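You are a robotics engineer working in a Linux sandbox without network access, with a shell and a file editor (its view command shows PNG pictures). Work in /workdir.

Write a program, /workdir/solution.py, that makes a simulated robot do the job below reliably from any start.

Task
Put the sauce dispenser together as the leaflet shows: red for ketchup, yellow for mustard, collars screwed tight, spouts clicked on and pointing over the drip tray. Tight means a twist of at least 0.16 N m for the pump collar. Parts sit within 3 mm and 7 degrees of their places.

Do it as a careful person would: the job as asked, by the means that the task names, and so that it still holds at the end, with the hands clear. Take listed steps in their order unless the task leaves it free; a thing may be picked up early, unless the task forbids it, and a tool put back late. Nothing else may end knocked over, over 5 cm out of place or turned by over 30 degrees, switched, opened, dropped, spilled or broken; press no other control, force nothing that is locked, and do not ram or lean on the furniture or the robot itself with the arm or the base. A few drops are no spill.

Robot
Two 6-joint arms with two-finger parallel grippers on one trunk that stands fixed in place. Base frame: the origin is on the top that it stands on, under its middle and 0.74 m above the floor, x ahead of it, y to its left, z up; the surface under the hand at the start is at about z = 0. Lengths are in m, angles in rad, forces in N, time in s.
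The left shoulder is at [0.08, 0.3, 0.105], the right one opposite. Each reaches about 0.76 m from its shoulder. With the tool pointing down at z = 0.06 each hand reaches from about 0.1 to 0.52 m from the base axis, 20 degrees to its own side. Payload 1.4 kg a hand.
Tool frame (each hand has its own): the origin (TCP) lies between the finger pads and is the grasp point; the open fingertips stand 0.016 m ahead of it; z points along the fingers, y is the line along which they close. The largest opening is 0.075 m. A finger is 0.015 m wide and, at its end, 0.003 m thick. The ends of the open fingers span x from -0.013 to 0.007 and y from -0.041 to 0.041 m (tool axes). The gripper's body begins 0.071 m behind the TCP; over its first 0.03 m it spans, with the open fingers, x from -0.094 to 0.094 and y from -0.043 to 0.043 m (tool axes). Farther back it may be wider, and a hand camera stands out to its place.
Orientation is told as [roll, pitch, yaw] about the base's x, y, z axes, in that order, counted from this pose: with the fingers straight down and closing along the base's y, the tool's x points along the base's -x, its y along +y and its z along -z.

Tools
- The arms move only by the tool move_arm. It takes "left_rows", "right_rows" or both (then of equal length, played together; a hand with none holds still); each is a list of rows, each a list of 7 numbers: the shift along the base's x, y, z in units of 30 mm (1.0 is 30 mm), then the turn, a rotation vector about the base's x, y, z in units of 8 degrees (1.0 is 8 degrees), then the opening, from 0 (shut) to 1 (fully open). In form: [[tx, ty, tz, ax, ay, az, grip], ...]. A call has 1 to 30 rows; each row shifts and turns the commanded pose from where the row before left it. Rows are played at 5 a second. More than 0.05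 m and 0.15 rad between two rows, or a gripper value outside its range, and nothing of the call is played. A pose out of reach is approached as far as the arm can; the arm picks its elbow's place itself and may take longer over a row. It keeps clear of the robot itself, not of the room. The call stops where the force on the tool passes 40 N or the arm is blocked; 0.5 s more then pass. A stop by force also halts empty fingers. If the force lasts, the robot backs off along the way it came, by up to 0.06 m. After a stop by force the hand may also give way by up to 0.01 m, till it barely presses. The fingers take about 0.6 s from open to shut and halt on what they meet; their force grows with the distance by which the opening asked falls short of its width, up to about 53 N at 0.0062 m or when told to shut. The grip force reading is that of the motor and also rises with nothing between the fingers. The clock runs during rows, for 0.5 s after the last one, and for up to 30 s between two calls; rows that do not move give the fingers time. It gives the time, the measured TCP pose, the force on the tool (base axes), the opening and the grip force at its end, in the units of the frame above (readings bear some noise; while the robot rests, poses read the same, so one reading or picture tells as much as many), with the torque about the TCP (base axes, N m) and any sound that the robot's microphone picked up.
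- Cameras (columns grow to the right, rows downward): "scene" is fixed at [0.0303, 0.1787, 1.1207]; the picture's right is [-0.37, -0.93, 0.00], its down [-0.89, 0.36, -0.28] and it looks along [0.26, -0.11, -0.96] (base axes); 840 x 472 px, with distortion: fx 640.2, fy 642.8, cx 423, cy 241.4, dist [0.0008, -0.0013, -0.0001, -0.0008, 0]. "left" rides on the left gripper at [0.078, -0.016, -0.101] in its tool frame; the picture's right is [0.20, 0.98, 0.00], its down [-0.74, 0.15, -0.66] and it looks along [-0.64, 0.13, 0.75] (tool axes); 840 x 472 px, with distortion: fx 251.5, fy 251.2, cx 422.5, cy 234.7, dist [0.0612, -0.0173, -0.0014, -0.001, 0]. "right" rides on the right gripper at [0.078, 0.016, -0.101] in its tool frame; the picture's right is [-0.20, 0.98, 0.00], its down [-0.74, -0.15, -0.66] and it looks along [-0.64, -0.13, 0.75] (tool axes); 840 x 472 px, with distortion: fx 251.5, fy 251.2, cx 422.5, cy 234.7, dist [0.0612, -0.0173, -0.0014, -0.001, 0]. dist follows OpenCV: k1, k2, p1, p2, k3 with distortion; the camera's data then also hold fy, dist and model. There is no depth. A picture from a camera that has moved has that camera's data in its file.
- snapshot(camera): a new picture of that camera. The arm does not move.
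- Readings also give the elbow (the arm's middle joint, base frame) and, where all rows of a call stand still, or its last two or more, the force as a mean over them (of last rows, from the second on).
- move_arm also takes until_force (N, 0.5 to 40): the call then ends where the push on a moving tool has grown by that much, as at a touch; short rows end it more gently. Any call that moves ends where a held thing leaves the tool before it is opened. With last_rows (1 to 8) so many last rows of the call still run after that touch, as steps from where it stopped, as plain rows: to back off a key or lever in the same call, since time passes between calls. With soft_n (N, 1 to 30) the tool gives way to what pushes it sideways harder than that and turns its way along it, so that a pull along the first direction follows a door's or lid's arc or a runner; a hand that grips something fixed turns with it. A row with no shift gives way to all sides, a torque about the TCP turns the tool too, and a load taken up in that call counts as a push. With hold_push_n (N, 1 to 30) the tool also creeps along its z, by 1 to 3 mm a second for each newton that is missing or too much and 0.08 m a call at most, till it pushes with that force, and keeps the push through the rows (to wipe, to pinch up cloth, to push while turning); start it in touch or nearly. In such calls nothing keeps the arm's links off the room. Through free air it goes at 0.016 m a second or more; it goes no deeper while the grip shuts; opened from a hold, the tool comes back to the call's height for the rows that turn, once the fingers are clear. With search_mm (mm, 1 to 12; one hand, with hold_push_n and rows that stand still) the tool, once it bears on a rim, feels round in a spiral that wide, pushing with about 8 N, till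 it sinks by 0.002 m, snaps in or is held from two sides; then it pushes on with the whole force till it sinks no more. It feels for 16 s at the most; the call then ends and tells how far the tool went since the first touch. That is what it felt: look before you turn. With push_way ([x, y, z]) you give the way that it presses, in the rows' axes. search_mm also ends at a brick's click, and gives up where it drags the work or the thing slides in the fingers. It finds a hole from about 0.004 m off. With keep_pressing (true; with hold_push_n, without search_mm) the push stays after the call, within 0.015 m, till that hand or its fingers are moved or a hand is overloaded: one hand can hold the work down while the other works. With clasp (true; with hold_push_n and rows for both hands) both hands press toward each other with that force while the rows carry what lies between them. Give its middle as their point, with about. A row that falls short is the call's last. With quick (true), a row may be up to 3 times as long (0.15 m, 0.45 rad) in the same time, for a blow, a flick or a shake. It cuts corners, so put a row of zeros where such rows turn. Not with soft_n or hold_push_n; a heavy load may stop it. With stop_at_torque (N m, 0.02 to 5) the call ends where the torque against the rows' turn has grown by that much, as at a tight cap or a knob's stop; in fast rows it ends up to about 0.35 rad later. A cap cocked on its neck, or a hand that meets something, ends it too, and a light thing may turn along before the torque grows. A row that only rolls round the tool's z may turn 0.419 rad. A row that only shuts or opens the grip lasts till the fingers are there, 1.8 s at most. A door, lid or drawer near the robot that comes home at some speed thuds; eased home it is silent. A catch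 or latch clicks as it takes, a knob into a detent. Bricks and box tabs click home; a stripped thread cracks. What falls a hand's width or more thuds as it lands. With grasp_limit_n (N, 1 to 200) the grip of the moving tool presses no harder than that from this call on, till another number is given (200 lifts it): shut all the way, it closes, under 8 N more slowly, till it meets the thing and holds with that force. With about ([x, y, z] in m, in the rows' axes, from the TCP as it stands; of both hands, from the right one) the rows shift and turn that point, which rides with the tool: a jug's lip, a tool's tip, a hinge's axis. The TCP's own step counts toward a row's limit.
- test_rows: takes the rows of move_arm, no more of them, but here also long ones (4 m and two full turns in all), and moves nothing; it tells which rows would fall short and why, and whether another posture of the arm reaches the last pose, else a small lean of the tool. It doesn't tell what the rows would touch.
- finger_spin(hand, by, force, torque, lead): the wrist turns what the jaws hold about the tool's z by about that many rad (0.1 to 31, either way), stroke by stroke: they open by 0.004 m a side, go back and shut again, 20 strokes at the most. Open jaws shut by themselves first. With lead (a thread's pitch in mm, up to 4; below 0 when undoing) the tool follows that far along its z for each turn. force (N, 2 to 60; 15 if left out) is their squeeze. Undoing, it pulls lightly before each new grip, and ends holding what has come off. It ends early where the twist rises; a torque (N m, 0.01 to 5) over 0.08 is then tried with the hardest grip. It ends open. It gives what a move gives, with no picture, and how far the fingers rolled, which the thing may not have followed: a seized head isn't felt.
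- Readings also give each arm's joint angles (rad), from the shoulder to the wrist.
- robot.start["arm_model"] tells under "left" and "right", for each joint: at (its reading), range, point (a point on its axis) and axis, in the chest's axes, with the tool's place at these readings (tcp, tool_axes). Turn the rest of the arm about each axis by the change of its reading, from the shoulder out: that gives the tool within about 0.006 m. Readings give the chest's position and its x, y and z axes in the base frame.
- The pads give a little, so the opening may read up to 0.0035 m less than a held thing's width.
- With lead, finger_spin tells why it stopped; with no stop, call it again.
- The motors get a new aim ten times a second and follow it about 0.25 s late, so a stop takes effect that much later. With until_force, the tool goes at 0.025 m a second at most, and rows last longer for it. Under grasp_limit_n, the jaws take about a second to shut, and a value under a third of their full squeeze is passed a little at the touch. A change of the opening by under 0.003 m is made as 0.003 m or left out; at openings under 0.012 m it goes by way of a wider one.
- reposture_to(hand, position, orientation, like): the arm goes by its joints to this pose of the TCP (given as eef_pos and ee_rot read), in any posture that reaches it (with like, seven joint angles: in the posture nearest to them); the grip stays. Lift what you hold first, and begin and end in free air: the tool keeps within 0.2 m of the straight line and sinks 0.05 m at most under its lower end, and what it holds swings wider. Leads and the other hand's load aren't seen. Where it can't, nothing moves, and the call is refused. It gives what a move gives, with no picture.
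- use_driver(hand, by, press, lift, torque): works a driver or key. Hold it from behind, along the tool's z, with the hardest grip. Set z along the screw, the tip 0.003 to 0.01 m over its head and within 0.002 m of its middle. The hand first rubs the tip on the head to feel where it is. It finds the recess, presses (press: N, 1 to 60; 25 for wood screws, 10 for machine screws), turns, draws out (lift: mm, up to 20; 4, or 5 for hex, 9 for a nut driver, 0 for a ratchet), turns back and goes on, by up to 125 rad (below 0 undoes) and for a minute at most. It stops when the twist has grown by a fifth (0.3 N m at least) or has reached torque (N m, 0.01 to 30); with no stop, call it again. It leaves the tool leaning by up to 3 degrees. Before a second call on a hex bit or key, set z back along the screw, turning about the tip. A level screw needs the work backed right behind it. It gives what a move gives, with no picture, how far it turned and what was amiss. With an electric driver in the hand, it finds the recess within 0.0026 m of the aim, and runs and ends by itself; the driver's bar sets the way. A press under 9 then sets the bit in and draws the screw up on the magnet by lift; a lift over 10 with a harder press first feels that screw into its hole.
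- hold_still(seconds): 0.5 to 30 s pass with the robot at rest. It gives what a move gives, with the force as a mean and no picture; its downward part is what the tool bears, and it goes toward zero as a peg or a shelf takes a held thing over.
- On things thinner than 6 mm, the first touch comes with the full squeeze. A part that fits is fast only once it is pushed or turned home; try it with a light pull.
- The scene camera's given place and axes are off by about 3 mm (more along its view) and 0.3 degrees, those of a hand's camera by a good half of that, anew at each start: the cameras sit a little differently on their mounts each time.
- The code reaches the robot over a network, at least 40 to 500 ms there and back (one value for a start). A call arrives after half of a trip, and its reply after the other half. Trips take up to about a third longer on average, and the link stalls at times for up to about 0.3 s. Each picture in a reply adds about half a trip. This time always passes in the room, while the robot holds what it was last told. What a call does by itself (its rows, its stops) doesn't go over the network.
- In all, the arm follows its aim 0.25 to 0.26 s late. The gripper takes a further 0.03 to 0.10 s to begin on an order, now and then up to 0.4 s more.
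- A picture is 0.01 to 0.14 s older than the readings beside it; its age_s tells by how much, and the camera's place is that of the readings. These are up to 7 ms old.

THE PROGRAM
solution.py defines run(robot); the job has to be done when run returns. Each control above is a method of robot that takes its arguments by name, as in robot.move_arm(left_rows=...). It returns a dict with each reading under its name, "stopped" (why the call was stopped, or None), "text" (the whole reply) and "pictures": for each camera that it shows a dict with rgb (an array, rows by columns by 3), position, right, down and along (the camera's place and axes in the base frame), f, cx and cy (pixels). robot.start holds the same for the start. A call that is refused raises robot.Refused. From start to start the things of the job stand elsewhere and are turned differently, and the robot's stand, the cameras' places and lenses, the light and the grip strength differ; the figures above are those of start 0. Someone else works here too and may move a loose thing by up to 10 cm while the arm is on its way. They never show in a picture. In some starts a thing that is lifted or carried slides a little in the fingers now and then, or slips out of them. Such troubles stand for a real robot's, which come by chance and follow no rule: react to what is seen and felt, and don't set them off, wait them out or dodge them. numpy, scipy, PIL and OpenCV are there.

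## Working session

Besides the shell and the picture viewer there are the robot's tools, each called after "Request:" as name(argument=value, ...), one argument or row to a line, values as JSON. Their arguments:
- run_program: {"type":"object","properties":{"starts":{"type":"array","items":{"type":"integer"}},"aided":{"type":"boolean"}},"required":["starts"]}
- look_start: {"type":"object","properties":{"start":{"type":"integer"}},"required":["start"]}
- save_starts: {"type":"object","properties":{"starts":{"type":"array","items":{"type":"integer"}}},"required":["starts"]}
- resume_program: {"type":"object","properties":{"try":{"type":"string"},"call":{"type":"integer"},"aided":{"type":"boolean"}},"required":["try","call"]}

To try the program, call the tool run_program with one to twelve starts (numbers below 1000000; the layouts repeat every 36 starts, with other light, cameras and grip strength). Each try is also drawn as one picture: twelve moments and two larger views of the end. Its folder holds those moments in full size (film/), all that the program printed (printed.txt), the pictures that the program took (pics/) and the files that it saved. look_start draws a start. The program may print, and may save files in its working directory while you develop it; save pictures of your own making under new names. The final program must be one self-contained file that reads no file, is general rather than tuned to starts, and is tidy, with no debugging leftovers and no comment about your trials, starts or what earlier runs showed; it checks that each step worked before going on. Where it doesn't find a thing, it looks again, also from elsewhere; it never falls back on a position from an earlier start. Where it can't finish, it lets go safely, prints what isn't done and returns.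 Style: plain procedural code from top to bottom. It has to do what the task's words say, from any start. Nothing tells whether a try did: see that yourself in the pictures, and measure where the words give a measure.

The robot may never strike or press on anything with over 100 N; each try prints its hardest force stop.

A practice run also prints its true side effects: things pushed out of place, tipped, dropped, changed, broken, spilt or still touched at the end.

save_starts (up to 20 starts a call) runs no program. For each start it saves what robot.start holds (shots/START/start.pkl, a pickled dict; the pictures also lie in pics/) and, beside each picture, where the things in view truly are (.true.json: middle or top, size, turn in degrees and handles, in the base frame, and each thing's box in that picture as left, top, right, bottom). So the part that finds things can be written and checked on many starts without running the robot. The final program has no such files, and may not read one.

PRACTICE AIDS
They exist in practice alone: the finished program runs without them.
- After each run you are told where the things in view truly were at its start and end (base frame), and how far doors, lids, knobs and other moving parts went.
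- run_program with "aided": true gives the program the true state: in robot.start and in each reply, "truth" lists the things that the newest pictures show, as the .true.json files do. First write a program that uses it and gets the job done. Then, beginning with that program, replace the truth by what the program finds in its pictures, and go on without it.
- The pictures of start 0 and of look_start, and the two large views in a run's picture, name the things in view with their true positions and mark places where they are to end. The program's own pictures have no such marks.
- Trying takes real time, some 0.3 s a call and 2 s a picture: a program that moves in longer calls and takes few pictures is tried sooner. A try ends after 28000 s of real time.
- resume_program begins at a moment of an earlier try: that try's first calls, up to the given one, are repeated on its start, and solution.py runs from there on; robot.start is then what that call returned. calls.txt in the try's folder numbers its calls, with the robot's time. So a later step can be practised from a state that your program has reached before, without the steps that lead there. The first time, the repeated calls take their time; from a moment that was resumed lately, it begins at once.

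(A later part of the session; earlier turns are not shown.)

```bash
cd /workdir; cat src/d_motion.py src/f_plan.py src/i_grasp.py
```

```text
# ---------------------------------------------------------------- moving

def read_pose(reply, hand):
    axes = Rotation.from_euler("xyz", reply[hand + "_ee_rot"]).as_matrix()
    return pose(reply[hand + "_eef_pos"], axes) @ DOWN


def take_readings(reply):
    S.reply = reply
    S.snaps += "snap" in reply["text"] or "click" in reply["text"]
    for hand in SIDE:
        S.q[hand] = solve_joints(hand, read_pose(reply, hand))
        S.opening[hand] = reply[hand + "_opening"]
        if S.held[hand]:
            S.held[hand].T = tool_now(hand) @ S.held[hand].in_hand


def begin(robot):
    S.robot, S.snaps, S.scene_error, S.room = robot, 0, np.zeros(6), np.ones(MAP_SIZE)
    S.things, S.missing, S.ghosts, S.failed = [], [new_thing(*wanted) for wanted in WANTED], [], []
    S.dispenser = S.missing[0]
    S.q, S.opening, S.held, S.synced = {}, {}, dict.fromkeys(SIDE), dict.fromkeys(SIDE, False)
    S.grip = dict.fromkeys(SIDE, 1.0)
    S.kick = {hand: np.array([KICK, KICK]) for hand in SIDE}
    S.calibration = {hand: np.zeros(15) for hand in SIDE}
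    S.slack = {hand: np.eye(4) for hand in SIDE}  # what the last picture showed of an arm's remaining error
    take_readings(robot.start)
    S.home, S.command = dict(S.q), dict(S.q)
    S.mount = {hand: inv(read_pose(robot.start, hand)) @ camera_pose(robot.start["pictures"][hand]) for hand in SIDE}


def tool_now(hand):
    return tool_at(hand, S.q[hand])


def rows_through(hand, commands):
    """Rows of move_arm that take the commanded joint angles through the given ones."""
    rows, before = [], S.command[hand]
    for q in np.clip(commands, JOINT_LOW + 0.004, JOINT_HIGH - 0.004):
        for count in range(1, 200):
            poses = links(hand, np.linspace(before, q, count + 1))[-1]
            shifts = np.diff(poses[:, :3, 3], axis=0)
            turns = Rotation.from_matrix(poses[1:, :3, :3] @ np.swapaxes(poses[:-1, :3, :3], 1, 2)).as_rotvec()
            if norm(shifts, axis=1).max() < 0.048 and norm(turns, axis=1).max() < 0.145:
                break
        rows += np.c_[shifts / 0.03, turns / (8 * DEG), [S.grip[hand]] * count].tolist()
        before = q
    S.command[hand] = before
    return rows


def send(hand, commands, **options):
    """Plays joint commands. False if the call was cut short; the command is then no longer known."""
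    rows = rows_through(hand, commands)
    for k in range(0, len(rows), 30):
        take_readings(S.robot.move_arm(**{hand + "_rows": rows[k:k + 30]}, **options))
        astray = k + 30 >= len(rows) and abs(S.q[hand] - S.command[hand]).max() > 0.35
        if S.reply["stopped"] or "would meet" in S.reply["text"] or astray:
            S.command, S.synced = dict(S.q), dict.fromkeys(SIDE, False)
            return False
    return True


def resync(hand):
    """Where the command isn't known: commands the pose that the hand has."""
    if S.synced[hand]:
        return
    q = np.clip(S.q[hand], JOINT_LOW + 0.05, JOINT_HIGH - 0.05)
    T = links(hand, q)[-1]
    angles = Rotation.from_matrix((T @ inv(DOWN))[:3, :3]).as_euler("xyz")
    try:
        take_readings(S.robot.reposture_to(hand=hand, position=T[:3, 3].tolist(), orientation=angles.tolist(),
                                           like=S.reply[hand + "_joint angles"]))
    except S.robot.Refused:
        return
    S.command[hand], S.synced[hand] = q, True


def leading(hand, path):
    """Commands for a path of joint readings, each leading its joint by the friction."""
    before, lead, commands = S.q[hand], np.zeros(6), []
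    for q in path:
        moving = abs(q - before) > 2.5e-3
        lead = np.where(moving, np.sign(q - before) * FRICTION, lead)
        before = np.where(moving, q, before)
        commands.append(q + lead)
    return np.array(commands + commands[-1:]) + DROOP


def follow(hand, path):
    """Moves along a path of joint readings. The last command lies where friction holds the joints best."""
    resync(hand)
    return send(hand, [*leading(hand, path), path[-1] + DROOP])


def relax(hand):
    resync(hand)
    send(hand, [S.q[hand] + DROOP])


def line_to(hand, goal, step=12 * MM):
    """Joint readings along the straight line to the goal, or None if it leaves the arm's reach."""
    start = tool_now(hand)
    whole = difference(goal, start)
    count = int(max(norm(whole[:3]) / step, norm(whole[3:]) / (6 * step))) + 1
    path = joints_for(hand, np.array([nudged(start, whole * min(k / (count - 0.6), 1)) for k in range(1, count + 1)]))
    return path if joint_room(path).min() > -0.03 else None


def glide(hand, goal, step=12 * MM):
    path = line_to(hand, goal, step)
    return path is not None and follow(hand, path)


def pulse(hand, steps):
    """Jogs joints by small steps: a short command past their stiction, then back to rest."""
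    resync(hand)
    start, way = S.q[hand], np.sign(steps)
    which = (way > 0).astype(int), np.arange(6)
    rest = start + DROOP + steps
    send(hand, [rest + way * S.kick[hand][which], rest])
    short = (start + steps - S.q[hand]) * way
    S.kick[hand][which] = np.clip(S.kick[hand][which] + np.clip(0.8 * short, -4e-3, 4e-3), 0.6 * KICK, 1.6 * KICK)


JOINT_SETS = [list(joints) for n in (1, 2, 3, 4) for joints in combinations(range(6), n)]


def trim(hand, goal, point, weights):
    """Brings a point of the tool nearer to where the goal pose has it, by the joints that do so most surely.

    weights (6x6) says how much each part of the error matters.
    """
    J = weights @ jacobian(hand, point)
    wanted = weights @ difference(goal @ shift(*point), tool_now(hand) @ shift(*point))
    options = []
    for joints in JOINT_SETS:
        steps = np.zeros(6)
        steps[joints] = np.linalg.lstsq(J[:, joints], wanted, rcond=None)[0]
        scatter = norm(J, axis=0) * (steps != 0) * (JUMP + 0.2 * abs(steps))
        options.append((norm(J @ steps - wanted) ** 2 + 0.5 * scatter @ scatter, steps))
    steps = min(options, key=lambda option: option[0])[1]
    pulse(hand, steps * min(1, 0.03 / abs(steps).max()))


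def settle(hand, goal, within=1.5 * MM, tries=6):
    """Brings the tool to the goal by its readings. True if it gets that close."""
    weights = np.diag([1, 1, 1, 0.03, 0.03, 0.03])
    for attempt in range(tries + 1):
        miss = norm(weights @ difference(goal, tool_now(hand)))
        if miss < within or attempt == tries:
            return miss < within
        S.synced[hand] &= attempt != 3
        if miss > 9 * MM:
            glide(hand, goal)
        else:
            trim(hand, goal, np.zeros(3), weights)


def set_grip(hand, opening, force=200):
    S.grip[hand] = float(np.clip(opening / FULL_OPENING, 0, 1))
    take_readings(S.robot.move_arm(**{hand + "_rows": [[0.0] * 6 + [S.grip[hand]]] * 2}, grasp_limit_n=force))



# ---------------------------------------------------------------- keeping clear

CELL, MAP_CORNER, MAP_SIZE = 0.01, np.array([0, -0.9, 0.005]), (100, 180, 36)
VOXELS = np.stack(np.indices(MAP_SIZE), -1) * CELL + MAP_CORNER
SURFACE_BALLS = {kind: np.insert(outline(kind, np.array([1, 0.3, 0.5]))[0][::5], 3, 2 * MM, axis=1) for kind in SHAPES}


def gap_to_things(centres, radii, skip=None):
    """For each ball, the gap to the nearest thing on the table; gaps over 6 cm aren't told apart."""
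    radii = np.broadcast_to(radii, centres.shape[:-1])
    cells = np.clip(np.round((centres - MAP_CORNER) / CELL).astype(int), 0, np.subtract(MAP_SIZE, 1))
    gap = S.room[tuple(np.moveaxis(cells, -1, 0))] + norm(centres - MAP_CORNER - cells * CELL, axis=-1) - CELL - radii
    for thing in S.things:
        near = norm(centres - middle_of(thing), axis=-1) < RADIUS[thing.kind] + radii + 0.06
        if thing is not skip and thing.state != "held" and near.any():
            gap[near] = np.minimum(gap[near], distance_to(thing.kind, apply(inv(thing.T), centres[near])) - radii[near])
    return np.minimum(gap, 0.06)


def gap_between(centres, radii, others, other_radii):
    squares = (centres ** 2).sum(-1)[..., None] - 2 * centres @ np.swapaxes(others, -1, -2) + (others ** 2).sum(-1)[..., None, :]
    return (np.sqrt(np.maximum(squares, 0)) - radii[:, None] - other_radii).min((-1, -2))


def clearance(hand, q, opening, skip=None, other_arm=False, at_work=False):
    """For each row of joint readings, the least gap between the arm (with what it holds) and all else.

    at_work, what it holds is left out, and the nearness of the table counts for less.
    """
    on_tool, held = hand_balls(hand, opening), S.held[hand]
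    on_tool[2 * len(FINGER_BALLS):, 3] += 5 * MM
    if held and not at_work:
        on_tool = np.vstack([on_tool, np.c_[apply(held.in_hand, SURFACE_BALLS[held.kind][:, :3]), SURFACE_BALLS[held.kind][:, 3]]])
    centres, radii = arm_balls(hand, q, on_tool)
    gap = gap_between(centres[:, ARM_BALL_COUNT:], radii[ARM_BALL_COUNT:], centres[:, :6], radii[:6] + 15 * MM)
    centres, radii = centres[:, 2:], radii[2:]
    gap = np.minimum(gap, gap_between(centres, radii, TRUNK_BALLS[:, :3], TRUNK_BALLS[:, 3] + 8 * MM))
    others, sizes = arm_balls(OTHER[hand], S.q[OTHER[hand]], hand_balls(OTHER[hand], FULL_OPENING))
    gap = np.minimum(gap, gap_between(centres, radii + 40 * MM, others[:2], sizes[:2]))
    if other_arm:
        gap = np.minimum(gap, gap_between(centres, radii + 25 * MM, others, sizes))
    over_table = (centres[..., 2] - radii + 2 * MM) * (4 if at_work else 1)
    return np.minimum(gap, np.minimum(over_table, gap_to_things(centres, radii, skip)).min(1))


def leg(a, b):
    return np.linspace(a, b, int(abs((b - a) * [1.5, 1.5, 1, 0.7, 0.6, 0.4]).max() / 0.04) + 2)


TUCKED = np.array([0, -0.75, 1.75, 1.2, 0, 0])
JOINT_LIFTS = np.pad([[0, 0], [-0.15, 0], [-0.2, 0.15], [-0.35, 0], [-0.45, 0.35], [-0.6, 0], [0, -0.3], [-0.2, -0.4], [-0.8, 0.4],
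                      [-1, 0.3], [-1.3, 0.6]], ((0, 0), (1, 3)))
TOOL_LIFTS = shift(*np.array([[0, 0, 60], [0, 0, 130], [30, 0, 120], [-30, 0, 120], [0, 30, 120], [0, -30, 120]]).T * MM)


def ways_out(hand, q):
    """Joint readings that may lie in freer air than q."""
    lifted = joints_for(hand, TOOL_LIFTS @ tool_at(hand, q))
    return np.clip(np.vstack([q + JOINT_LIFTS, lifted[joint_room(lifted) > 0], np.r_[q[0], TUCKED[1:]]]),
                   np.minimum(JOINT_LOW + 0.05, q), np.maximum(JOINT_HIGH - 0.05, q))


def find_path(hand, goal):
    """Joint readings that lead to the goal through free air, or None."""
    start = S.q[hand]
    ends = np.array([start, goal])
    places, gaps = tool_at(hand, ends)[:, :3, 3], clearance(hand, ends, S.opening[hand], other_arm=True)
    outs, ins = ways_out(hand, start), ways_out(hand, goal)
    pairs = sorted(((a, b) for a in outs for b in ins), key=lambda p: norm(p[0] - start) + norm(p[1] - p[0]) + norm(goal - p[1]))
    for margin in (30 * MM, 15 * MM, 6 * MM, 2 * MM):
        checked = {}

        def free(a, b):
            key = a.tobytes() + b.tobytes()
            if key not in checked:
                path = leg(a, b)
                away = norm(tool_at(hand, path)[:, None, :3, 3] - places, axis=2)
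                needed = np.minimum(margin, (gaps - 3 * MM + away * margin / 0.12).min(1))
                checked[key] = (clearance(hand, path, S.opening[hand], other_arm=True) >= needed).all()
            return checked[key]

        for a, b in pairs:
            if free(start, a) and free(b, goal) and free(a, b):
                return [a, b, goal]
    return None


def travel(hand, goal):
    """Takes the arm to the given joint readings, round what is in the way."""
    resync(hand)
    corners_of_path = find_path(hand, goal) if joint_room(goal) > -0.03 else None
    if corners_of_path is None:
        return False
    path, before = [], S.q[hand]
    for q in corners_of_path:
        if norm(q - before) > 1e-6:
            path += [before + (q - before) * share for share in (0.06, 0.94, 1)]
            before = q
    arrived = not path or follow(hand, path)
    S.synced[hand] = False  # the command drifts in long, fast moves
    return arrived


def park(hand, swings=(0.9, 0.5, 1.3, 0, -0.4)):
    """Folds the arm up, out of the other one's and the scene camera's way."""
    for swing in swings:
        goal = TUCKED + [swing * SIDE[hand], 0, 0, 0, 0, 0]
        if abs(S.q[hand] - goal).max() < 0.1:
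            return True
        if clearance(hand, goal[None], S.opening[hand], other_arm=True)[0] > 30 * MM and travel(hand, goal):
            return True
    return False


# ---------------------------------------------------------------- choosing grasps

TILTS = np.arange(-57, 76, 3) * DEG
BACK_OFF, LIFT = 45 * MM, 35 * MM


def spins(step, first=0, end=360):
    return turn("z", np.arange(first, end, step) * DEG)


def grips(places, tilts=TILTS, pad=(1, 0, 8)):
    """Tool poses with the pad on each place (a frame on the part, closing along its y), at each tilt."""
    tools = turn("y", -tilts) @ DOWN @ shift(*np.multiply(pad, -MM))
    return (np.reshape(places, (-1, 1, 4, 4)) @ tools).reshape(-1, 4, 4)


def part(kind, width, holds, alike, seat, entry, release, capture, force=200, slop=(1.5, 0.7, 1.5, 0.5, 2, 0.01), room=30):
    """How a part is handled.

    holds: tool poses in its frame. alike: the turns that leave it as it is.
    seat, entry, release: the height of its foot when it is home, where it meets its place, and where it is let go.
    capture: how far off it may be and still go in. slop: how it may shift and turn in the grip.
    room: by how much the fingers open beyond its width.
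    """
    others = hand_balls("left", width * MM)[2 * len(FINGER_BALLS):]
    holds = holds[(distance_to(kind, apply(holds, others[:, :3])) - others[:, 3]).min(1) > 0]
    return kind, SimpleNamespace(width=width * MM, opening=min((width + room) * MM, FULL_OPENING), holds=holds, alike=alike,
                                 seat=seat * MM, entry=entry * MM, release=release * MM, capture=capture * MM, force=force, slop=slop)


ROUND = spins(6)
TRAY_HOLDS = grips([shift(0, -23 * MM, 19 * MM) @ spin @ shift(x * MM) for spin in spins(180) for x in (-30, -45, -60, -75)]
                   + [shift(93 * MM, 0, 19 * MM) @ spin for spin in spins(180, 90)], TILTS[TILTS > -16 * DEG])
SPOUT_HOLDS = grips(shift(z=14 * MM) @ np.r_[spins(10, 50, 131), spins(10, 250, 291)], TILTS[TILTS > -37 * DEG])
SPOUT_HOLDS = SPOUT_HOLDS[distance_to("spout", apply(SPOUT_HOLDS, hand_balls("left", 36 * MM)[:, :3])).min(1) > 1.5 * MM]
BALL_TURNS = (ROUND[:, None] @ shift(z=9.5 * MM) @ turn("y", -TILTS[TILTS > -37 * DEG]) @ shift(z=-9.5 * MM)).reshape(-1, 4, 4)
PARTS = dict([
    part("tray", 2, TRAY_HOLDS, spins(180), 4, 13, 5, 2.5, slop=(1.5, 0.7, 1.5, 2, 2, 0.7), room=20),
    part("barrel", 36, grips(shift(z=93 * MM)), ROUND, 29, 104, 31, 2.4),
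    part("ball", 19, grips(shift(z=9.5 * MM), np.zeros(1), (1, 0, 9.5)), BALL_TURNS, 33.5, 124, 128.5, 4, force=25, room=22),
    part("spring", 26, grips(shift(z=32 * MM)), ROUND, 55, 126, 108, 1.1, slop=(2, 1, 2, 1, 1, 0.01)),
    part("plunger", 13, grips(shift(z=68 * MM)), ROUND, 95, 126, 97, 2.4),
    part("collar", 47.4, grips(shift(z=34 * MM)), ROUND, 92, 139, 102, 2.2),
    part("spout", 34, SPOUT_HOLDS, spins(360), 163, 175, 164, 1.5, slop=(1.5, 0.7, 1.5, 0.5, 2, 2)),
])
BARREL_MOUTH = 110 * MM  # the height of the collar's foot where its bore meets the barrel
ROD_TOP = PARTS["spout"].entry


def approach_height(kind):
    """Where a part's foot comes to before it goes down to its place; a collar has to clear the rod."""
    return (ROD_TOP if kind == "collar" else PARTS[kind].entry) + 16 * MM


def strain(hand, tools, opening, skip):
    """How awkward each tool pose is; infinite where the hand can't go."""
    q = joints_for(hand, tools)
    room, cost = joint_room(q), np.full(len(tools), np.inf)
    can = room > 0.035
    if can.any():
        gap = clearance(hand, q[can], opening, skip, at_work=True)
        reach = norm(tools[can, :2, 3] - base_of(hand)[:2], axis=1)
        awkward = 0.03 / room[can] + 0.006 / (np.maximum(gap, 0) + 0.003) + 0.3 * q[can, 4] ** 2 + 0.05 * q[can, 5] ** 2 + reach ** 2
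        blind = gap_to_things(apply(tools[can], np.linspace(0.3, 0.9, 8)[:, None] * S.mount[hand][:3, 3]), 0, skip).min(1) < 0
        cost[can] = np.where(gap > -4 * MM, awkward + 4 * ramp(-gap, 0, 4 * MM) + 4 * blind, np.inf)
    return cost


def stand_offs(hand, tools, opening, skip):
    """For each tool pose, where the hand best waits before closing in (back along its fingers, or above), and the strain there."""
    back, above = tools @ shift(z=-BACK_OFF), shift(z=BACK_OFF) @ tools
    costs = strain(hand, back, opening, skip), strain(hand, above, opening, skip) + 0.5
    return np.where((costs[0] <= costs[1])[:, None, None], back, above), np.minimum(*costs)


def stand_off(hand, tool, skip=None):
    return stand_offs(hand, tool[None], S.opening[hand], skip)[0][0]


def ways_to_hold(hand, thing, T, rise, holds):
    """For each hold of the thing at pose T: the cost of its best version, and that tool pose.

    The hand must also be able to back off, and to lift the thing by rise.
    """
    how = PARTS[thing.kind]
    tools = (T @ how.alike[:, None] @ holds).reshape(-1, 4, 4)
    cost = 0.5 * np.arccos(-tools[:, 2, 2].clip(-1, 1)) ** 2
    for failed in S.failed:
        cost += 0.5 * (failed.hand == hand) * (np.minimum(*[norm(tools - T, axis=(1, 2)) for T in (failed.take, failed.put)]) < 0.45)
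    cost += strain(hand, tools, how.opening, thing) / 2
    can = np.isfinite(cost)
    cost[can] += (strain(hand, shift(z=rise) @ tools[can], how.width, thing) + stand_offs(hand, tools[can], how.opening, thing)[1]) / 2
    cost = cost.reshape(len(how.alike), -1)
    best = cost.argmin(0), np.arange(cost.shape[1])
    off_centre = norm(holds[:, :2, 3], axis=1) ** 2 * 100 * (thing.kind == "tray")
    return cost[best] + off_centre, tools.reshape(*cost.shape, 4, 4)[best]


def options(thing, T, rise=LIFT):
    return {hand: ways_to_hold(hand, thing, T, rise, PARTS[thing.kind].holds) for hand in SIDE}


def easiest(ways):
    return min(ways[hand][0].min() for hand in SIDE)


def options_at_place(thing, goal):
    """options() for fitting the thing. The tray goes in by a hold on its long wall, with its front dipped."""
    ways = options(thing, goal, approach_height(thing.kind) - PARTS[thing.kind].release)
    for hand, (cost, tools) in ways.items() if thing.kind == "tray" else []:
        edge = goal @ shift(y=POINTS["tray"][:, 1].min())
        dipped = shift(z=5 * MM) @ edge @ turn("x", 10 * DEG) @ inv(edge) @ tools
        cost += np.minimum(strain(hand, dipped, 0, thing) / 2, 4) + np.where(abs(TRAY_HOLDS[:, 1, 1]) > 0.5, 0, np.inf)
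    return ways


def cheapest(thing, take, put, goal):
    """The best plan for one hand to take the thing and put it at the goal, from the options for each."""
    hand = min(SIDE, key=lambda hand: (take[hand][0] + put[hand][0]).min())
    costs = take[hand][0] + put[hand][0]
    k = costs.argmin()
    return SimpleNamespace(thing=thing, hand=hand, cost=costs[k], take=take[hand][1][k], put=put[hand][1][k], goal=goal)


def free_spots(thing):
    """Poses in which the thing can be set down well clear of all else, the handiest first."""
    places = np.array([[x, y, 0] for x in np.arange(0.16, 0.53, 0.04) for y in np.arange(-0.52, 0.53, 0.04)])
    gap = gap_to_things(places + [0, 0, 0.015], np.ptp(POINTS[thing.kind][:, :2], axis=0).min() / 2, thing)
    reach = np.array([norm(places - base_of(hand), axis=1) for hand in SIDE])
    merit = 4 * gap - np.maximum(reach.max(0), 0.36) - 3 * np.maximum(0.22 - reach.min(0), 0)
    chosen = []
    for place in places[np.argsort(-merit)][np.sort(-merit) < 1]:
        if len(chosen) < 14 and all(norm(place - other) > 0.07 for other in chosen):
            poses = spins(45, 0, {"spout": 360, "tray": 180}.get(thing.kind, 1))
            poses = shift(*place) @ (np.r_[poses, spins(60) @ LYING[thing.kind]] if thing.kind in LYING and lying(thing.T) else poses)
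            poses = poses[gap_to_things(apply(poses, SURFACE_BALLS[thing.kind][:, :3]), 0, thing).min(1) > 25 * MM]
            chosen += [place] * bool(len(poses))
            yield from poses


def plan_detour(thing, take, put):
    """The best move to a spot on the table from which a hand can bring the thing to its place. Its cost counts both moves."""
    plans = []
    for spot in free_spots(thing):
        there = options(thing, spot)
        plans.append(cheapest(thing, take, there, spot))
        plans[-1].cost += 1 + min(cheapest(thing, there, put, None).cost, 20 + easiest(there))
    return plans


def plan_clearing(thing):
    """Moves that set aside a part which keeps the hands from the thing."""
    plans, everything = [], S.things
    for other in loose():
        if other.kind in PARTS and 0 < norm(middle_of(other) - middle_of(thing)) < 0.28:
            S.things = [t for t in everything if t is not other]
            freed = easiest(options(thing, thing.T))
            S.things = everything
            if freed < easiest(options(thing, thing.T)) - 2:
                take = options(other, other.T)
                for spot in free_spots(other):
                    if norm(spot[:3, 3] - thing.T[:3, 3]) > 0.25:
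                        plans.append(cheapest(other, take, options(other, spot), spot))
                        plans[-1].cost += 3 + freed
    return plans


def plan_toward(things, goal):
    """The best plan to bring one of the things to the goal, or on its way there."""
    ways = [(thing, options(thing, thing.T), options_at_place(thing, goal)) for thing in things]
    plans = [cheapest(*way, goal) for way in ways]
    if min(plan.cost for plan in plans) > 6:
        plans += [plan for way in ways if np.isfinite(easiest(way[1])) for plan in plan_detour(*way)]
        plans += [plan for thing, take, _ in ways if easiest(take) > 4 for plan in plan_clearing(thing)]
    plan = min(plans, key=lambda plan: plan.cost)
    plan.direct = plan.goal is goal
    return plan


def plan_move(things, place):
    """plan_toward() the place. If no hand can put a spout on straight, it goes on turned aside, to be aimed later."""
    kind, plans = things[0].kind, []
    for aside in (0, -15, 15, -30, 30, -50, 50) if kind == "spout" else (0,):
        if all(plan.cost > 15 for plan in plans):
            plans.append(plan_toward(things, S.dispenser.T @ PLACES[place] @ shift(z=PARTS[kind].release) @ turn("z", aside * DEG)))
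            plans[-1].aside = turn("z", aside * DEG)
    return min(plans, key=lambda plan: plan.cost)
```

```bash
cd /workdir; cat src/g_find.py src/k_job.py
```

```text
# ---------------------------------------------------------------- finding things

WANTED = [("dispenser", None), ("tray", None), ("plunger", "red"), ("plunger", "yellow"), ("spout", "red"), ("spout", "yellow"),
          ("rest", None)] + [(kind, None) for kind in ("collar", "barrel", "ball", "spring") for _ in range(2)]
TONES = {"dispenser": "plain", "tray": "dark", "collar": "dark", "barrel": "light", "rest": "light", "spring": "plain", "ball": "plain"}
HEADINGS = {"dispenser": np.arange(0, 360, 30), "spout": np.arange(0, 360, 8), "tray": np.arange(0, 180, 12), "rest": np.arange(0, 180, 20)}
GRID_STEP, REST_TOP = 4 * MM, 14 * MM
DISPENSER_TOP = HULLS["dispenser"][0][HULLS["dispenser"][0][:, 2] > 89 * MM]
SEARCH_GRID = np.stack(np.meshgrid(np.arange(-0.16, 0.92, GRID_STEP), np.arange(-0.85, 0.85, GRID_STEP), [0], indexing="ij"), -1)[:, :, 0]
IN_REACH = np.minimum(*[norm(SEARCH_GRID - base_of(hand), axis=2) for hand in SIDE]) < 0.85
WORK_AREA = SEARCH_GRID[70:190:4, 90:340:4].reshape(-1, 3)


def ramp(values, low, high):
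    return np.clip((values - low) / (high - low), 0, 1)


def tones(view):
    """For each tone, how much each pixel has it, as against the blue of the table."""
    if view.tones is None:
        red, green, blue = np.moveaxis(np.log(view.image + 6), -1, 0)
        measures = np.array([red - blue, red - green, green - blue, (red + green + blue) / 3])
        pixels = project(view, WORK_AREA)
        pixels = pixels[~at_pixels(view.robot, pixels, True) & ~in_the_way(view, WORK_AREA, None)]
        samples = np.array([at_pixels(m, pixels) for m in measures]) if len(pixels) > 30 else measures[:, ~view.robot]
        table = np.median(samples[:, samples[0] <= np.median(samples[0])], axis=1)
        warmth, redness, yellowness, brightness = measures - table[:, None, None]
        red, yellow = ramp(redness, 0.5, 0.8), ramp(yellowness, 0.55, 0.95)
        grey = 1 - np.maximum(red, yellow)
        dark = grey * ramp(-brightness, 0.2, 0.6) * ramp(warmth, 0.05, 0.2)
        other = np.maximum(ramp(warmth, 0.08, 0.28), ramp(-brightness, 0.6, 1.0))
        view.tones = {"red": red * (1 - yellow), "yellow": yellow, "other": other, "plain": grey * other, "dark": dark,
                      "light": grey * other * ramp(brightness, -0.5, 0.1)}
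        view.tones = {name: tone.astype(np.float16) for name, tone in view.tones.items()}
    return view.tones


def silhouettes(view, kind, T):
    """The pixels of the corners of each convex piece of a part."""
    if kind == "ball":
        centre = apply(T, MIDDLE[kind])
        return [project(view, centre + mirrored_horizon(view.T[:3, 3] - centre) * MIDDLE[kind][2])]
    hulls = [points[depth_in(view, points) > 4 * MM] for points in (apply(T, hull) for hull in HULLS[kind])]
    return [project(view, points) for points in hulls if len(points)]


def off_white(view, rest):
    """The pixels of the ball rest's top without its holes, and how much each pixel differs from that top's white."""
    top, holes = np.zeros((2, *view.robot.shape), np.uint8)
    paint(top, project(view, apply(rest.T, CORNERS * [0.049, 0.019, 0] + [0, 0, REST_TOP])))
    for x in (-25 * MM, 25 * MM):
        paint(holes, project(view, apply(rest.T, CIRCLE * 7 * MM + [x, 0, REST_TOP])))
    top, brightness = top > holes, np.log(view.image.mean(2) + 6)
    return top, np.where(top, ramp(np.median(brightness[top]) - brightness, 0.08, 0.3), 1) if top.any() else 1


def mask_known(views, sought=None):
    """Marks as free the pixels that show neither the robot nor a known thing. For a ball, the top of its rest is like the table."""
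    for view in views:
        mask, unlike = view.robot.astype(np.uint8), None
        for thing in sorted(S.things, key=lambda thing: thing.kind != "rest"):
            if thing is not sought and depth_in(view, middle_of(thing)) > 15 * MM - RADIUS[thing.kind]:
                for pixels in silhouettes(view, thing.kind, thing.T):
                    paint(mask, pixels)
                if thing.kind == "rest" and sought and sought.kind == "ball":
                    top, unlike = off_white(view, thing)
                    mask[top & ~view.robot] = 0
        view.free = cv2.dilate(mask, np.ones((3, 3))) == 0
        view.tone, view.other = (tones(view)[name] for name in ((sought.colour or TONES[sought.kind]) if sought else "other", "other"))
        if unlike is not None:
            view.tone, view.other = np.float16(view.tone * unlike), np.float16(view.other * unlike)


def likeness(view, thing, T):
    """How well the thing's silhouette at T, in its tone, stands out from the table; and how much of it is in sight."""
    if depth_in(view, apply(T, POINTS[thing.kind])).min() < 15 * MM:
        return 0.0, 0.0
    pieces = silhouettes(view, thing.kind, T)
    pixels = np.vstack(pieces)
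    rim = int(np.clip(4 * MM * view.f[0] / norm(T[:3, 3] - view.T[:3, 3]), 2, 6))
    low, high = pixels.min(0).astype(int) - rim - 2, pixels.max(0).astype(int) + rim + 3
    (x0, y0), (x1, y1) = np.maximum(low, 0), np.minimum(high, view.free.shape[::-1])
    if min(x1 - x0, y1 - y0) < 3 or (high - low).max() > 1200:
        return 0.0, 0.0
    mask = np.zeros((high - low)[::-1], np.uint8)
    for piece in pieces:
        paint(mask, piece - low)
    window, inner = np.s_[y0:y1, x0:x1], np.s_[y0 - low[1]:y1 - low[1], x0 - low[0]:x1 - low[0]]
    if thing.kind == "dispenser":  # its sides may mirror the table, so its top counts for more
        paint(mask, project(view, apply(T, DISPENSER_TOP)) - low, 4)
    inside = mask[inner] * view.free[window]
    around = ((cv2.dilate(mask, np.ones((2 * rim + 1,) * 2)) > 0) & (mask == 0))[inner] & view.free[window]
    if min(inside.sum(), around.sum()) < 12:
        return 0.0, 0.0
    tone, other = np.float32(view.tone[window]), np.float32(view.other[window])
    return np.average(tone, weights=inside) - (0.6 * tone[around] + 0.4 * other[around]).mean(), inside.sum() / mask.sum()


def evidence(views, thing, T):
    """The likeness over all pictures, and how much of the thing they show in all."""
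    scores, shares = np.array([likeness(view, thing, T) for view in views]).T
    return scores @ shares / (shares.sum() + 0.25), shares.sum()


def climb(views, thing, T):
    """Shifts and turns the pose on the table till the silhouette fits best."""
    best = evidence(views, thing, T)[0]
    for size in np.array([16, 8, 4, 2, 1]) * MM:
        for _ in range(8 if size < RADIUS[thing.kind] / 2 else 0):
            steps, frame = np.array([-size, size]), shift(*apply(T, MIDDLE[thing.kind])) @ turn("z", heading(T))
            moves = [*shift(x=steps), *shift(y=steps)]
            if thing.kind in HEADINGS or lying(T):
                moves += [*turn("z", steps / RADIUS[thing.kind])]
            trials = frame @ np.array(moves) @ inv(frame) @ T
            merits = [evidence(views, thing, trial)[0] for trial in trials]
            if max(merits) <= best:
                break
            best, T = max(merits), trials[np.argmax(merits)]
    return T


def from_above(views, layers_of, height):
    """The layers of all pictures, laid on the search grid at that height and averaged; and last, where any picture shows it."""
    sums = 0
    for view in views:
        layers = np.dstack([*layers_of(view), np.ones_like(view.free)])
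        pixels = project(view, SEARCH_GRID + [0, 0, height]).astype(np.float32)
        sums = sums + cv2.remap(np.float32(layers * view.free[..., None]), pixels, None, cv2.INTER_LINEAR)
    return np.moveaxis(sums / np.maximum(sums[..., -1:], 1), -1, 0)


def peaks_of(response, size):
    peaks = (response == cv2.dilate(response, np.ones((2 * int(size) + 3,) * 2))) & (response > 0.08) & IN_REACH
    return SEARCH_GRID[peaks][np.argsort(-response[peaks])]


def ruled_out(thing, place):
    """Whether a close look has shown that no such thing is there."""
    return any(kind == thing.kind and norm((place - ghost)[:2]) < 0.025 for kind, ghost in S.ghosts)


def blobs(views, thing):
    """Places on the table where patches of the thing's tone and about its size show."""
    height = 0.09 if thing.kind == "dispenser" else MIDDLE[thing.kind][2]
    tone, other, seen = from_above(views, lambda view: (view.tone, view.tone if thing.colour else view.other), height)
    width = np.ptp(POINTS[thing.kind][:, :2], axis=0).min() / GRID_STEP
    too_wide = cv2.morphologyEx(np.where(seen < 0.9, 1, other), cv2.MORPH_OPEN, np.ones((int(0.75 * width) * 2 + 5,) * 2))
    size = 0.3 * width
    places = peaks_of(cv2.GaussianBlur(tone * (1 - too_wide), (0, 0), size) - 0.7 * cv2.GaussianBlur(other, (0, 0), 2.5 * size), size)
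    return [place for place in places if not ruled_out(thing, place)][:10]


def necks(views):
    """Places where a dark hole in a light top shows, at the height of the dispenser's necks."""
    dark, light, seen = from_above(views, lambda view: (tones(view)["dark"], tones(view)["light"]), PARTS["barrel"].entry)
    filled = cv2.morphologyEx(cv2.blur(light + 0.4 * (1 - seen), (3, 3)), cv2.MORPH_CLOSE, np.ones((13, 13)))
    return peaks_of(cv2.GaussianBlur(dark * filled, (0, 0), 3) - 0.5 * cv2.GaussianBlur(dark, (0, 0), 9), 5)[:4]


def fit_resting(view, thing, expected, lift=0.01):
    """Fits a thing that rests on a level top to the picture's edges, drawn toward the expected pose. Gives the share confirmed."""
    doubt = [3.5, 3.5, lift, 0.01, 0.01, 5 if thing.kind in HEADINGS or lying(thing.T) else 0.01]
    frame = shift(*apply(expected, MIDDLE[thing.kind]))
    start, thing.T = difference(thing.T @ inv(expected) @ frame, frame), expected
    motion, match = refine(view, [thing], frame, doubt, start, (5, 3, 2, 2) if view.camera == "scene" else (8, 5, 3, 2, 2))
    thing.T = motion @ expected
    return match


def likely_poses(views, thing):
    """Poses on the table, or for a ball on its rest, in which the thing looks more or less like the pictures; the best first."""
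    series = [turn("z", HEADINGS.get(thing.kind, np.zeros(1)) * DEG)]
    if thing.may_lie and thing.kind in LYING:
        series.append(turn("z", np.arange(0, 360, 15) * DEG) @ LYING[thing.kind])
    series = [shift(*place) @ poses for place in blobs(views, thing) for poses in series]
    if thing.kind == "ball":
        series += [rest.T @ shift(np.arange(-48, 49, 6) * MM, y * MM, REST_TOP) for rest in loose("rest") for y in range(-18, 19, 6)]
    if not thing.may_lie:
        series.append(thing.T[None])
    if thing is S.dispenser:
        series += [shift(*neck) @ spins(10) @ inv(PLACES[place]) for neck in necks(views) for place in LABELS]
    starts = []
    for poses in series:
        merits = np.array([evidence(views, thing, T)[0] for T in poses])
        peaks = (merits >= np.roll(merits, 1)) & (merits >= np.roll(merits, -1)) | (thing is S.dispenser and len(poses) < 20)
        starts += [(merit, T) for merit, T in zip(merits[peaks], poses[peaks]) if merit > 0.1]
    return [T for _, T in sorted(starts, key=lambda start: -start[0])]


def sightings(views, thing):
    """Poses at which the pictures may show the thing, each with its merit."""
    for rank, start in enumerate(likely_poses(views, thing)[:14 if thing is S.dispenser else 10 if thing.may_lie else 5]):
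        thing.T, match = climb(views, thing, start), 0.6
        if thing.kind not in SHINY:
            view = max(views, key=lambda view: detail(view, thing))
            match = fit_resting(view, thing, thing.T)
            if thing is S.dispenser and rank < 5 and match < 0.7:
                match = fit_near(view, thing, thing.T, thing.T, [8, 8, 0.01, 0.01, 0.01, 5], 0.7)
        score = evidence(views, thing, thing.T)[0]
        D.cands.append((thing.kind, thing.colour, score, match, thing.T))  #DEV
        least_score, least_match = {"ball": (0.5, 0), "spring": (0.35, 0), "dispenser": (0.2, 0.55)}.get(thing.kind, (0.27, 0.4))
        if score > least_score and match > least_match:
            yield score + match, thing.T


def find_nozzle(view, spout):
    """Turns a spout about its cap if the picture has its nozzle clearly elsewhere. Gives the share of the nozzle that shows."""
    if spout.kind != "spout":
        return 0.0
    mask = view.robot.astype(np.uint8)
    for kind, T in [("spout", spout.T)] + [(t.kind, t.T) for t in S.things if t.kind == "plunger" and t.colour == spout.colour]:
        for pixels in silhouettes(view, kind, T)[:2 if kind == "spout" else None]:
            paint(mask, pixels)
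    angles = np.arange(-90, 91) * DEG
    points = apply(spout.T @ turn("z", angles), NOZZLE)
    aside = np.cross(np.gradient(points, axis=1), points - view.T[:3, 3])
    aside *= 8 * MM / norm(aside, axis=2, keepdims=True)
    middle, *sides = (at_pixels(tones(view)[spout.colour], project(view, points + k * aside)) for k in (0, -1, 1))
    in_sight = at_pixels(mask == 0, project(view, points), False) & ~in_the_way(view, points.reshape(-1, 3), spout).reshape(middle.shape)
    shows = (middle - np.maximum(*sides)) * in_sight
    merit = ndimage.gaussian_filter1d((shows - 0.4 * in_sight).mean(1), 1.5)
    best = np.argmax(merit - 0.05 * abs(angles) + 0.2 * (angles == 0))
    D.nozzle = merit[90], merit.max(), angles[merit.argmax()] / DEG  #DEV
    spout.T = spout.T @ turn("z", angles[best])
    return shows[best].mean()


def detail(view, thing):
    """How well a picture shows the thing: the share in sight, weighed by its size there."""
    return likeness(view, thing, thing.T)[1] ** 2 * view.f[0] / norm(view.T[:3, 3] - thing.T[:3, 3])


def lose(thing, may_lie=True):
    S.things = [other for other in S.things if other is not thing]
    S.missing.append(thing)
    thing.state, thing.may_lie, thing.sought = "loose", may_lie, False


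def loose(kind=None):
    return [thing for thing in S.things if thing.state == "loose" and kind in (None, thing.kind)]


def forget_moved(views):
    """Forgets loose things that the pictures contradict."""
    for thing in loose():
        mask_known(views, thing)
        score, seen = evidence(views, thing, thing.T)
        if seen > 0.6 and score < 0.1 and lowest(thing) < 3.5 * MM:
            log("  lost", thing.kind, thing.colour, round(score, 2), round(seen, 2), thing.T[:2, 3])  #DEV
            lose(thing)


def look_for(views, thing):
    """Puts a missing thing on the map if the pictures show it."""
    mask_known(views, thing)
    before, found = thing.T, list(sightings(views, thing))
    thing.T = max(found, key=lambda sighting: sighting[0])[1] if found else before
    if found:
        S.missing = [other for other in S.missing if other is not thing]
        S.things.append(thing)
        clear_room(thing)
        D.found(thing, found)  #DEV


def largest_first(things):
    return sorted(things, key=lambda thing: WANTED.index((thing.kind, thing.colour)))


def update_map(views):
    """Looks in the pictures for all that has moved or is missing."""
    forget_moved(views)
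    for thing in largest_first(S.missing):
        look_for(views, thing)
    for thing in S.things:
        if thing.state == "fitted":
            thing.T = S.dispenser.T @ thing.seat


def map_room(views):
    """Maps what else stands on the table: all that no picture sees the table through."""
    hidden, seen = VOXELS[..., 0] > 0.08, np.zeros(MAP_SIZE, bool)
    mask_known(views)
    for view in views:
        table = cv2.erode((view.other < 0.4).astype(np.uint8), np.ones((3, 3)))
        shows = at_pixels(view.free * (1 + table), project(view, VOXELS[hidden]))
        seen[hidden] |= shows == 1
        hidden[hidden] = shows < 2
    set_room(ndimage.binary_opening(np.logical_and.accumulate(hidden & seen, axis=2), np.ones((3, 3, 3))))


def set_room(filled):
    S.room = ndimage.distance_transform_edt(~filled) * CELL if filled.any() else np.ones(MAP_SIZE)


def clear_room(thing):
    """Takes a thing that has now been found off the map of unknown things."""
    filled = S.room == 0
    own = distance_to(thing.kind, apply(inv(thing.T), VOXELS[filled])) < 25 * MM
    if own.any():
        filled[filled] = ~own
        set_room(ndimage.binary_opening(filled, np.ones((3, 3, 3))))


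# ---------------------------------------------------------------- the job

STEPS = [("tray", "front")] + [(kind, place) for kind in ("barrel", "ball", "spring", "plunger", "collar", "spout")
                               for place in ("red", "yellow")]


def still_missing():
    return [thing for thing in S.missing if thing.kind != "rest"]


def scene_views():
    """Pictures of the scene camera with the arms parked in two ways, so that they hide nothing in both."""
    views = []
    for swing in (-0.15, 1.0):
        for hand in SIDE:
            park(hand, (swing, swing + 0.3, swing - 0.3))
        views.append(look("scene"))
        mark("scene", views[-1])  #DEV
    return views


def look_around(views):
    """Looks all round both arms with the hand cameras till nothing is missing."""
    for swing in (0, -0.8, 0.8, -1.6, 1.6, -2.2):
        for hand in SIDE:
            if still_missing() and park(OTHER[hand]):
                stations = [q for out in (0.28, 0.18) for q in lookout(hand, swing * SIDE[hand], out, 0.25, 20)]
                views += pictures_from(hand, stations, 1)
                mark("around", views[-1])  #DEV
                update_map(views)


def map_afresh(views, things):
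    """Looks again for the given things, now that the cameras' places are better known, and for all that is missing."""
    for thing in largest_first(things):
        lose(thing, may_lie=False)
        look_for(views, thing)
    update_map(views)
    map_room(views)
    log("MAP", [(t.kind, terr(t)) for t in S.things if terr(t) is None or norm(terr(t)[:2]) > 7], "missing", [t.kind for t in S.missing])  #DEV


def survey():
    """Maps the table and calibrates the arms: roughly from afar, then well from near the dispenser."""
    views = [view_of("scene", S.robot.start["pictures"]["scene"])]
    for hand in SIDE:
        travel(hand, np.r_[S.q[hand][0], TUCKED[1:]])
    views += scene_views()
    map_afresh(views, [])
    calibrate(views, panorama)
    map_afresh(views, loose())
    if not loose("dispenser"):
        look_around(views)
    need(loose("dispenser"), "the dispenser is nowhere to be seen")
    calibrate(views, lambda hand: lookouts(hand, middle_of(S.dispenser)))
    map_afresh(views, loose("ball") + loose("spring"))
    look_around(views)
    map_room(views)
    for view in views:  #DEV
        mark("survey", view)  #DEV


def find_again():
    """Looks for what has gone missing: from above, from near where it was last seen, and all round."""
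    views = scene_views()
    for thing in still_missing():
        place = middle_of(thing) * [1, 1, 0]
        hand = min(SIDE, key=lambda hand: abs(norm(place - base_of(hand)) - 0.35))
        if thing.may_lie and park(OTHER[hand]):
            views += pictures_from(hand, lookouts(hand, place), 3)
    update_map(views)
    for view in views[2:]:  #DEV
        mark("again", view)  #DEV
    look_around(views)
    for thing in S.missing:
        thing.sought = True
    return views


def parts_for(kind, place):
    return [thing for thing in loose(kind) if thing.colour in (None, place)]


def bring(kind, place):
    """Picks up a part for the place, by way of a spot on the table if need be. Gives the hand that has it."""
    for _ in range(4):
        views = [look("scene")]
        forget_moved(views)
        if any(thing.kind in (kind, "dispenser") or not thing.sought for thing in still_missing()):
            views = find_again()
        if not parts_for(kind, place):
            S.ghosts = []
            update_map(views)
        need(parts_for(kind, place), f"the {kind} is nowhere to be seen")
        need(loose("dispenser"), "the dispenser is nowhere to be seen")
        S.slack = {hand: np.eye(4) for hand in SIDE}
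        plan = plan_move(parts_for(kind, place), place)
        need(np.isfinite(plan.cost), f"no hand can reach the {kind}")
        pick(plan)
        if plan.direct:
            return plan.hand
        set_down(plan.hand, plan.goal)
    raise Setback(f"no hand can bring the {kind} to its place")


def recover():
    """Leaves both hands empty and clear of things."""
    for hand in SIDE:
        thing = S.held[hand]
        if thing and holding(hand):
            attempt(put_aside, hand)
        if S.held[hand]:
            let_go(hand)
            lose(thing)
        elif clearance(hand, S.q[hand][None], S.opening[hand])[0] < 15 * MM:
            set_grip(hand, S.opening[hand] + 15 * MM * (S.grip[hand] == 0))
            back_off(hand)


def attempt(action, *arguments):
    """True if the action gets done."""
    try:
        action(*arguments)
        return True
    except (Setback, S.robot.Refused, np.linalg.LinAlgError) as trouble:
        print("Setback:", trouble)
        log("SETBACK", trouble)  #DEV
        return False


def do_step(kind, place):
    if not fitted(kind, place):
        fit(bring(kind, place), place)
    if kind == "collar":
        screw_down(place)
    if kind == "spout":
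        aim_spouts()


def carry_out(kind, place):
    """Does one step. After a setback it is tried again, by preference with another hold."""
    S.failed = []
    for _ in range(8):
        S.plan = None
        if attempt(do_step, kind, place):
            log("DONE", kind, place)  #DEV
            return True
        S.failed += [S.plan] if S.plan else []
        attempt(recover)
    return False


def run(robot):
    begin(robot)
    steps = list(STEPS)
    if attempt(survey):
        checkpoint(steps)  #DEV
        while steps and carry_out(*steps[0]):
            steps.pop(0)
            checkpoint(steps)  #DEV
    for hand in SIDE:
        park(hand)
    print("Not done: " + ", ".join(f"{kind} ({place})" for kind, place in steps) if steps else "The dispenser is put together.")
```

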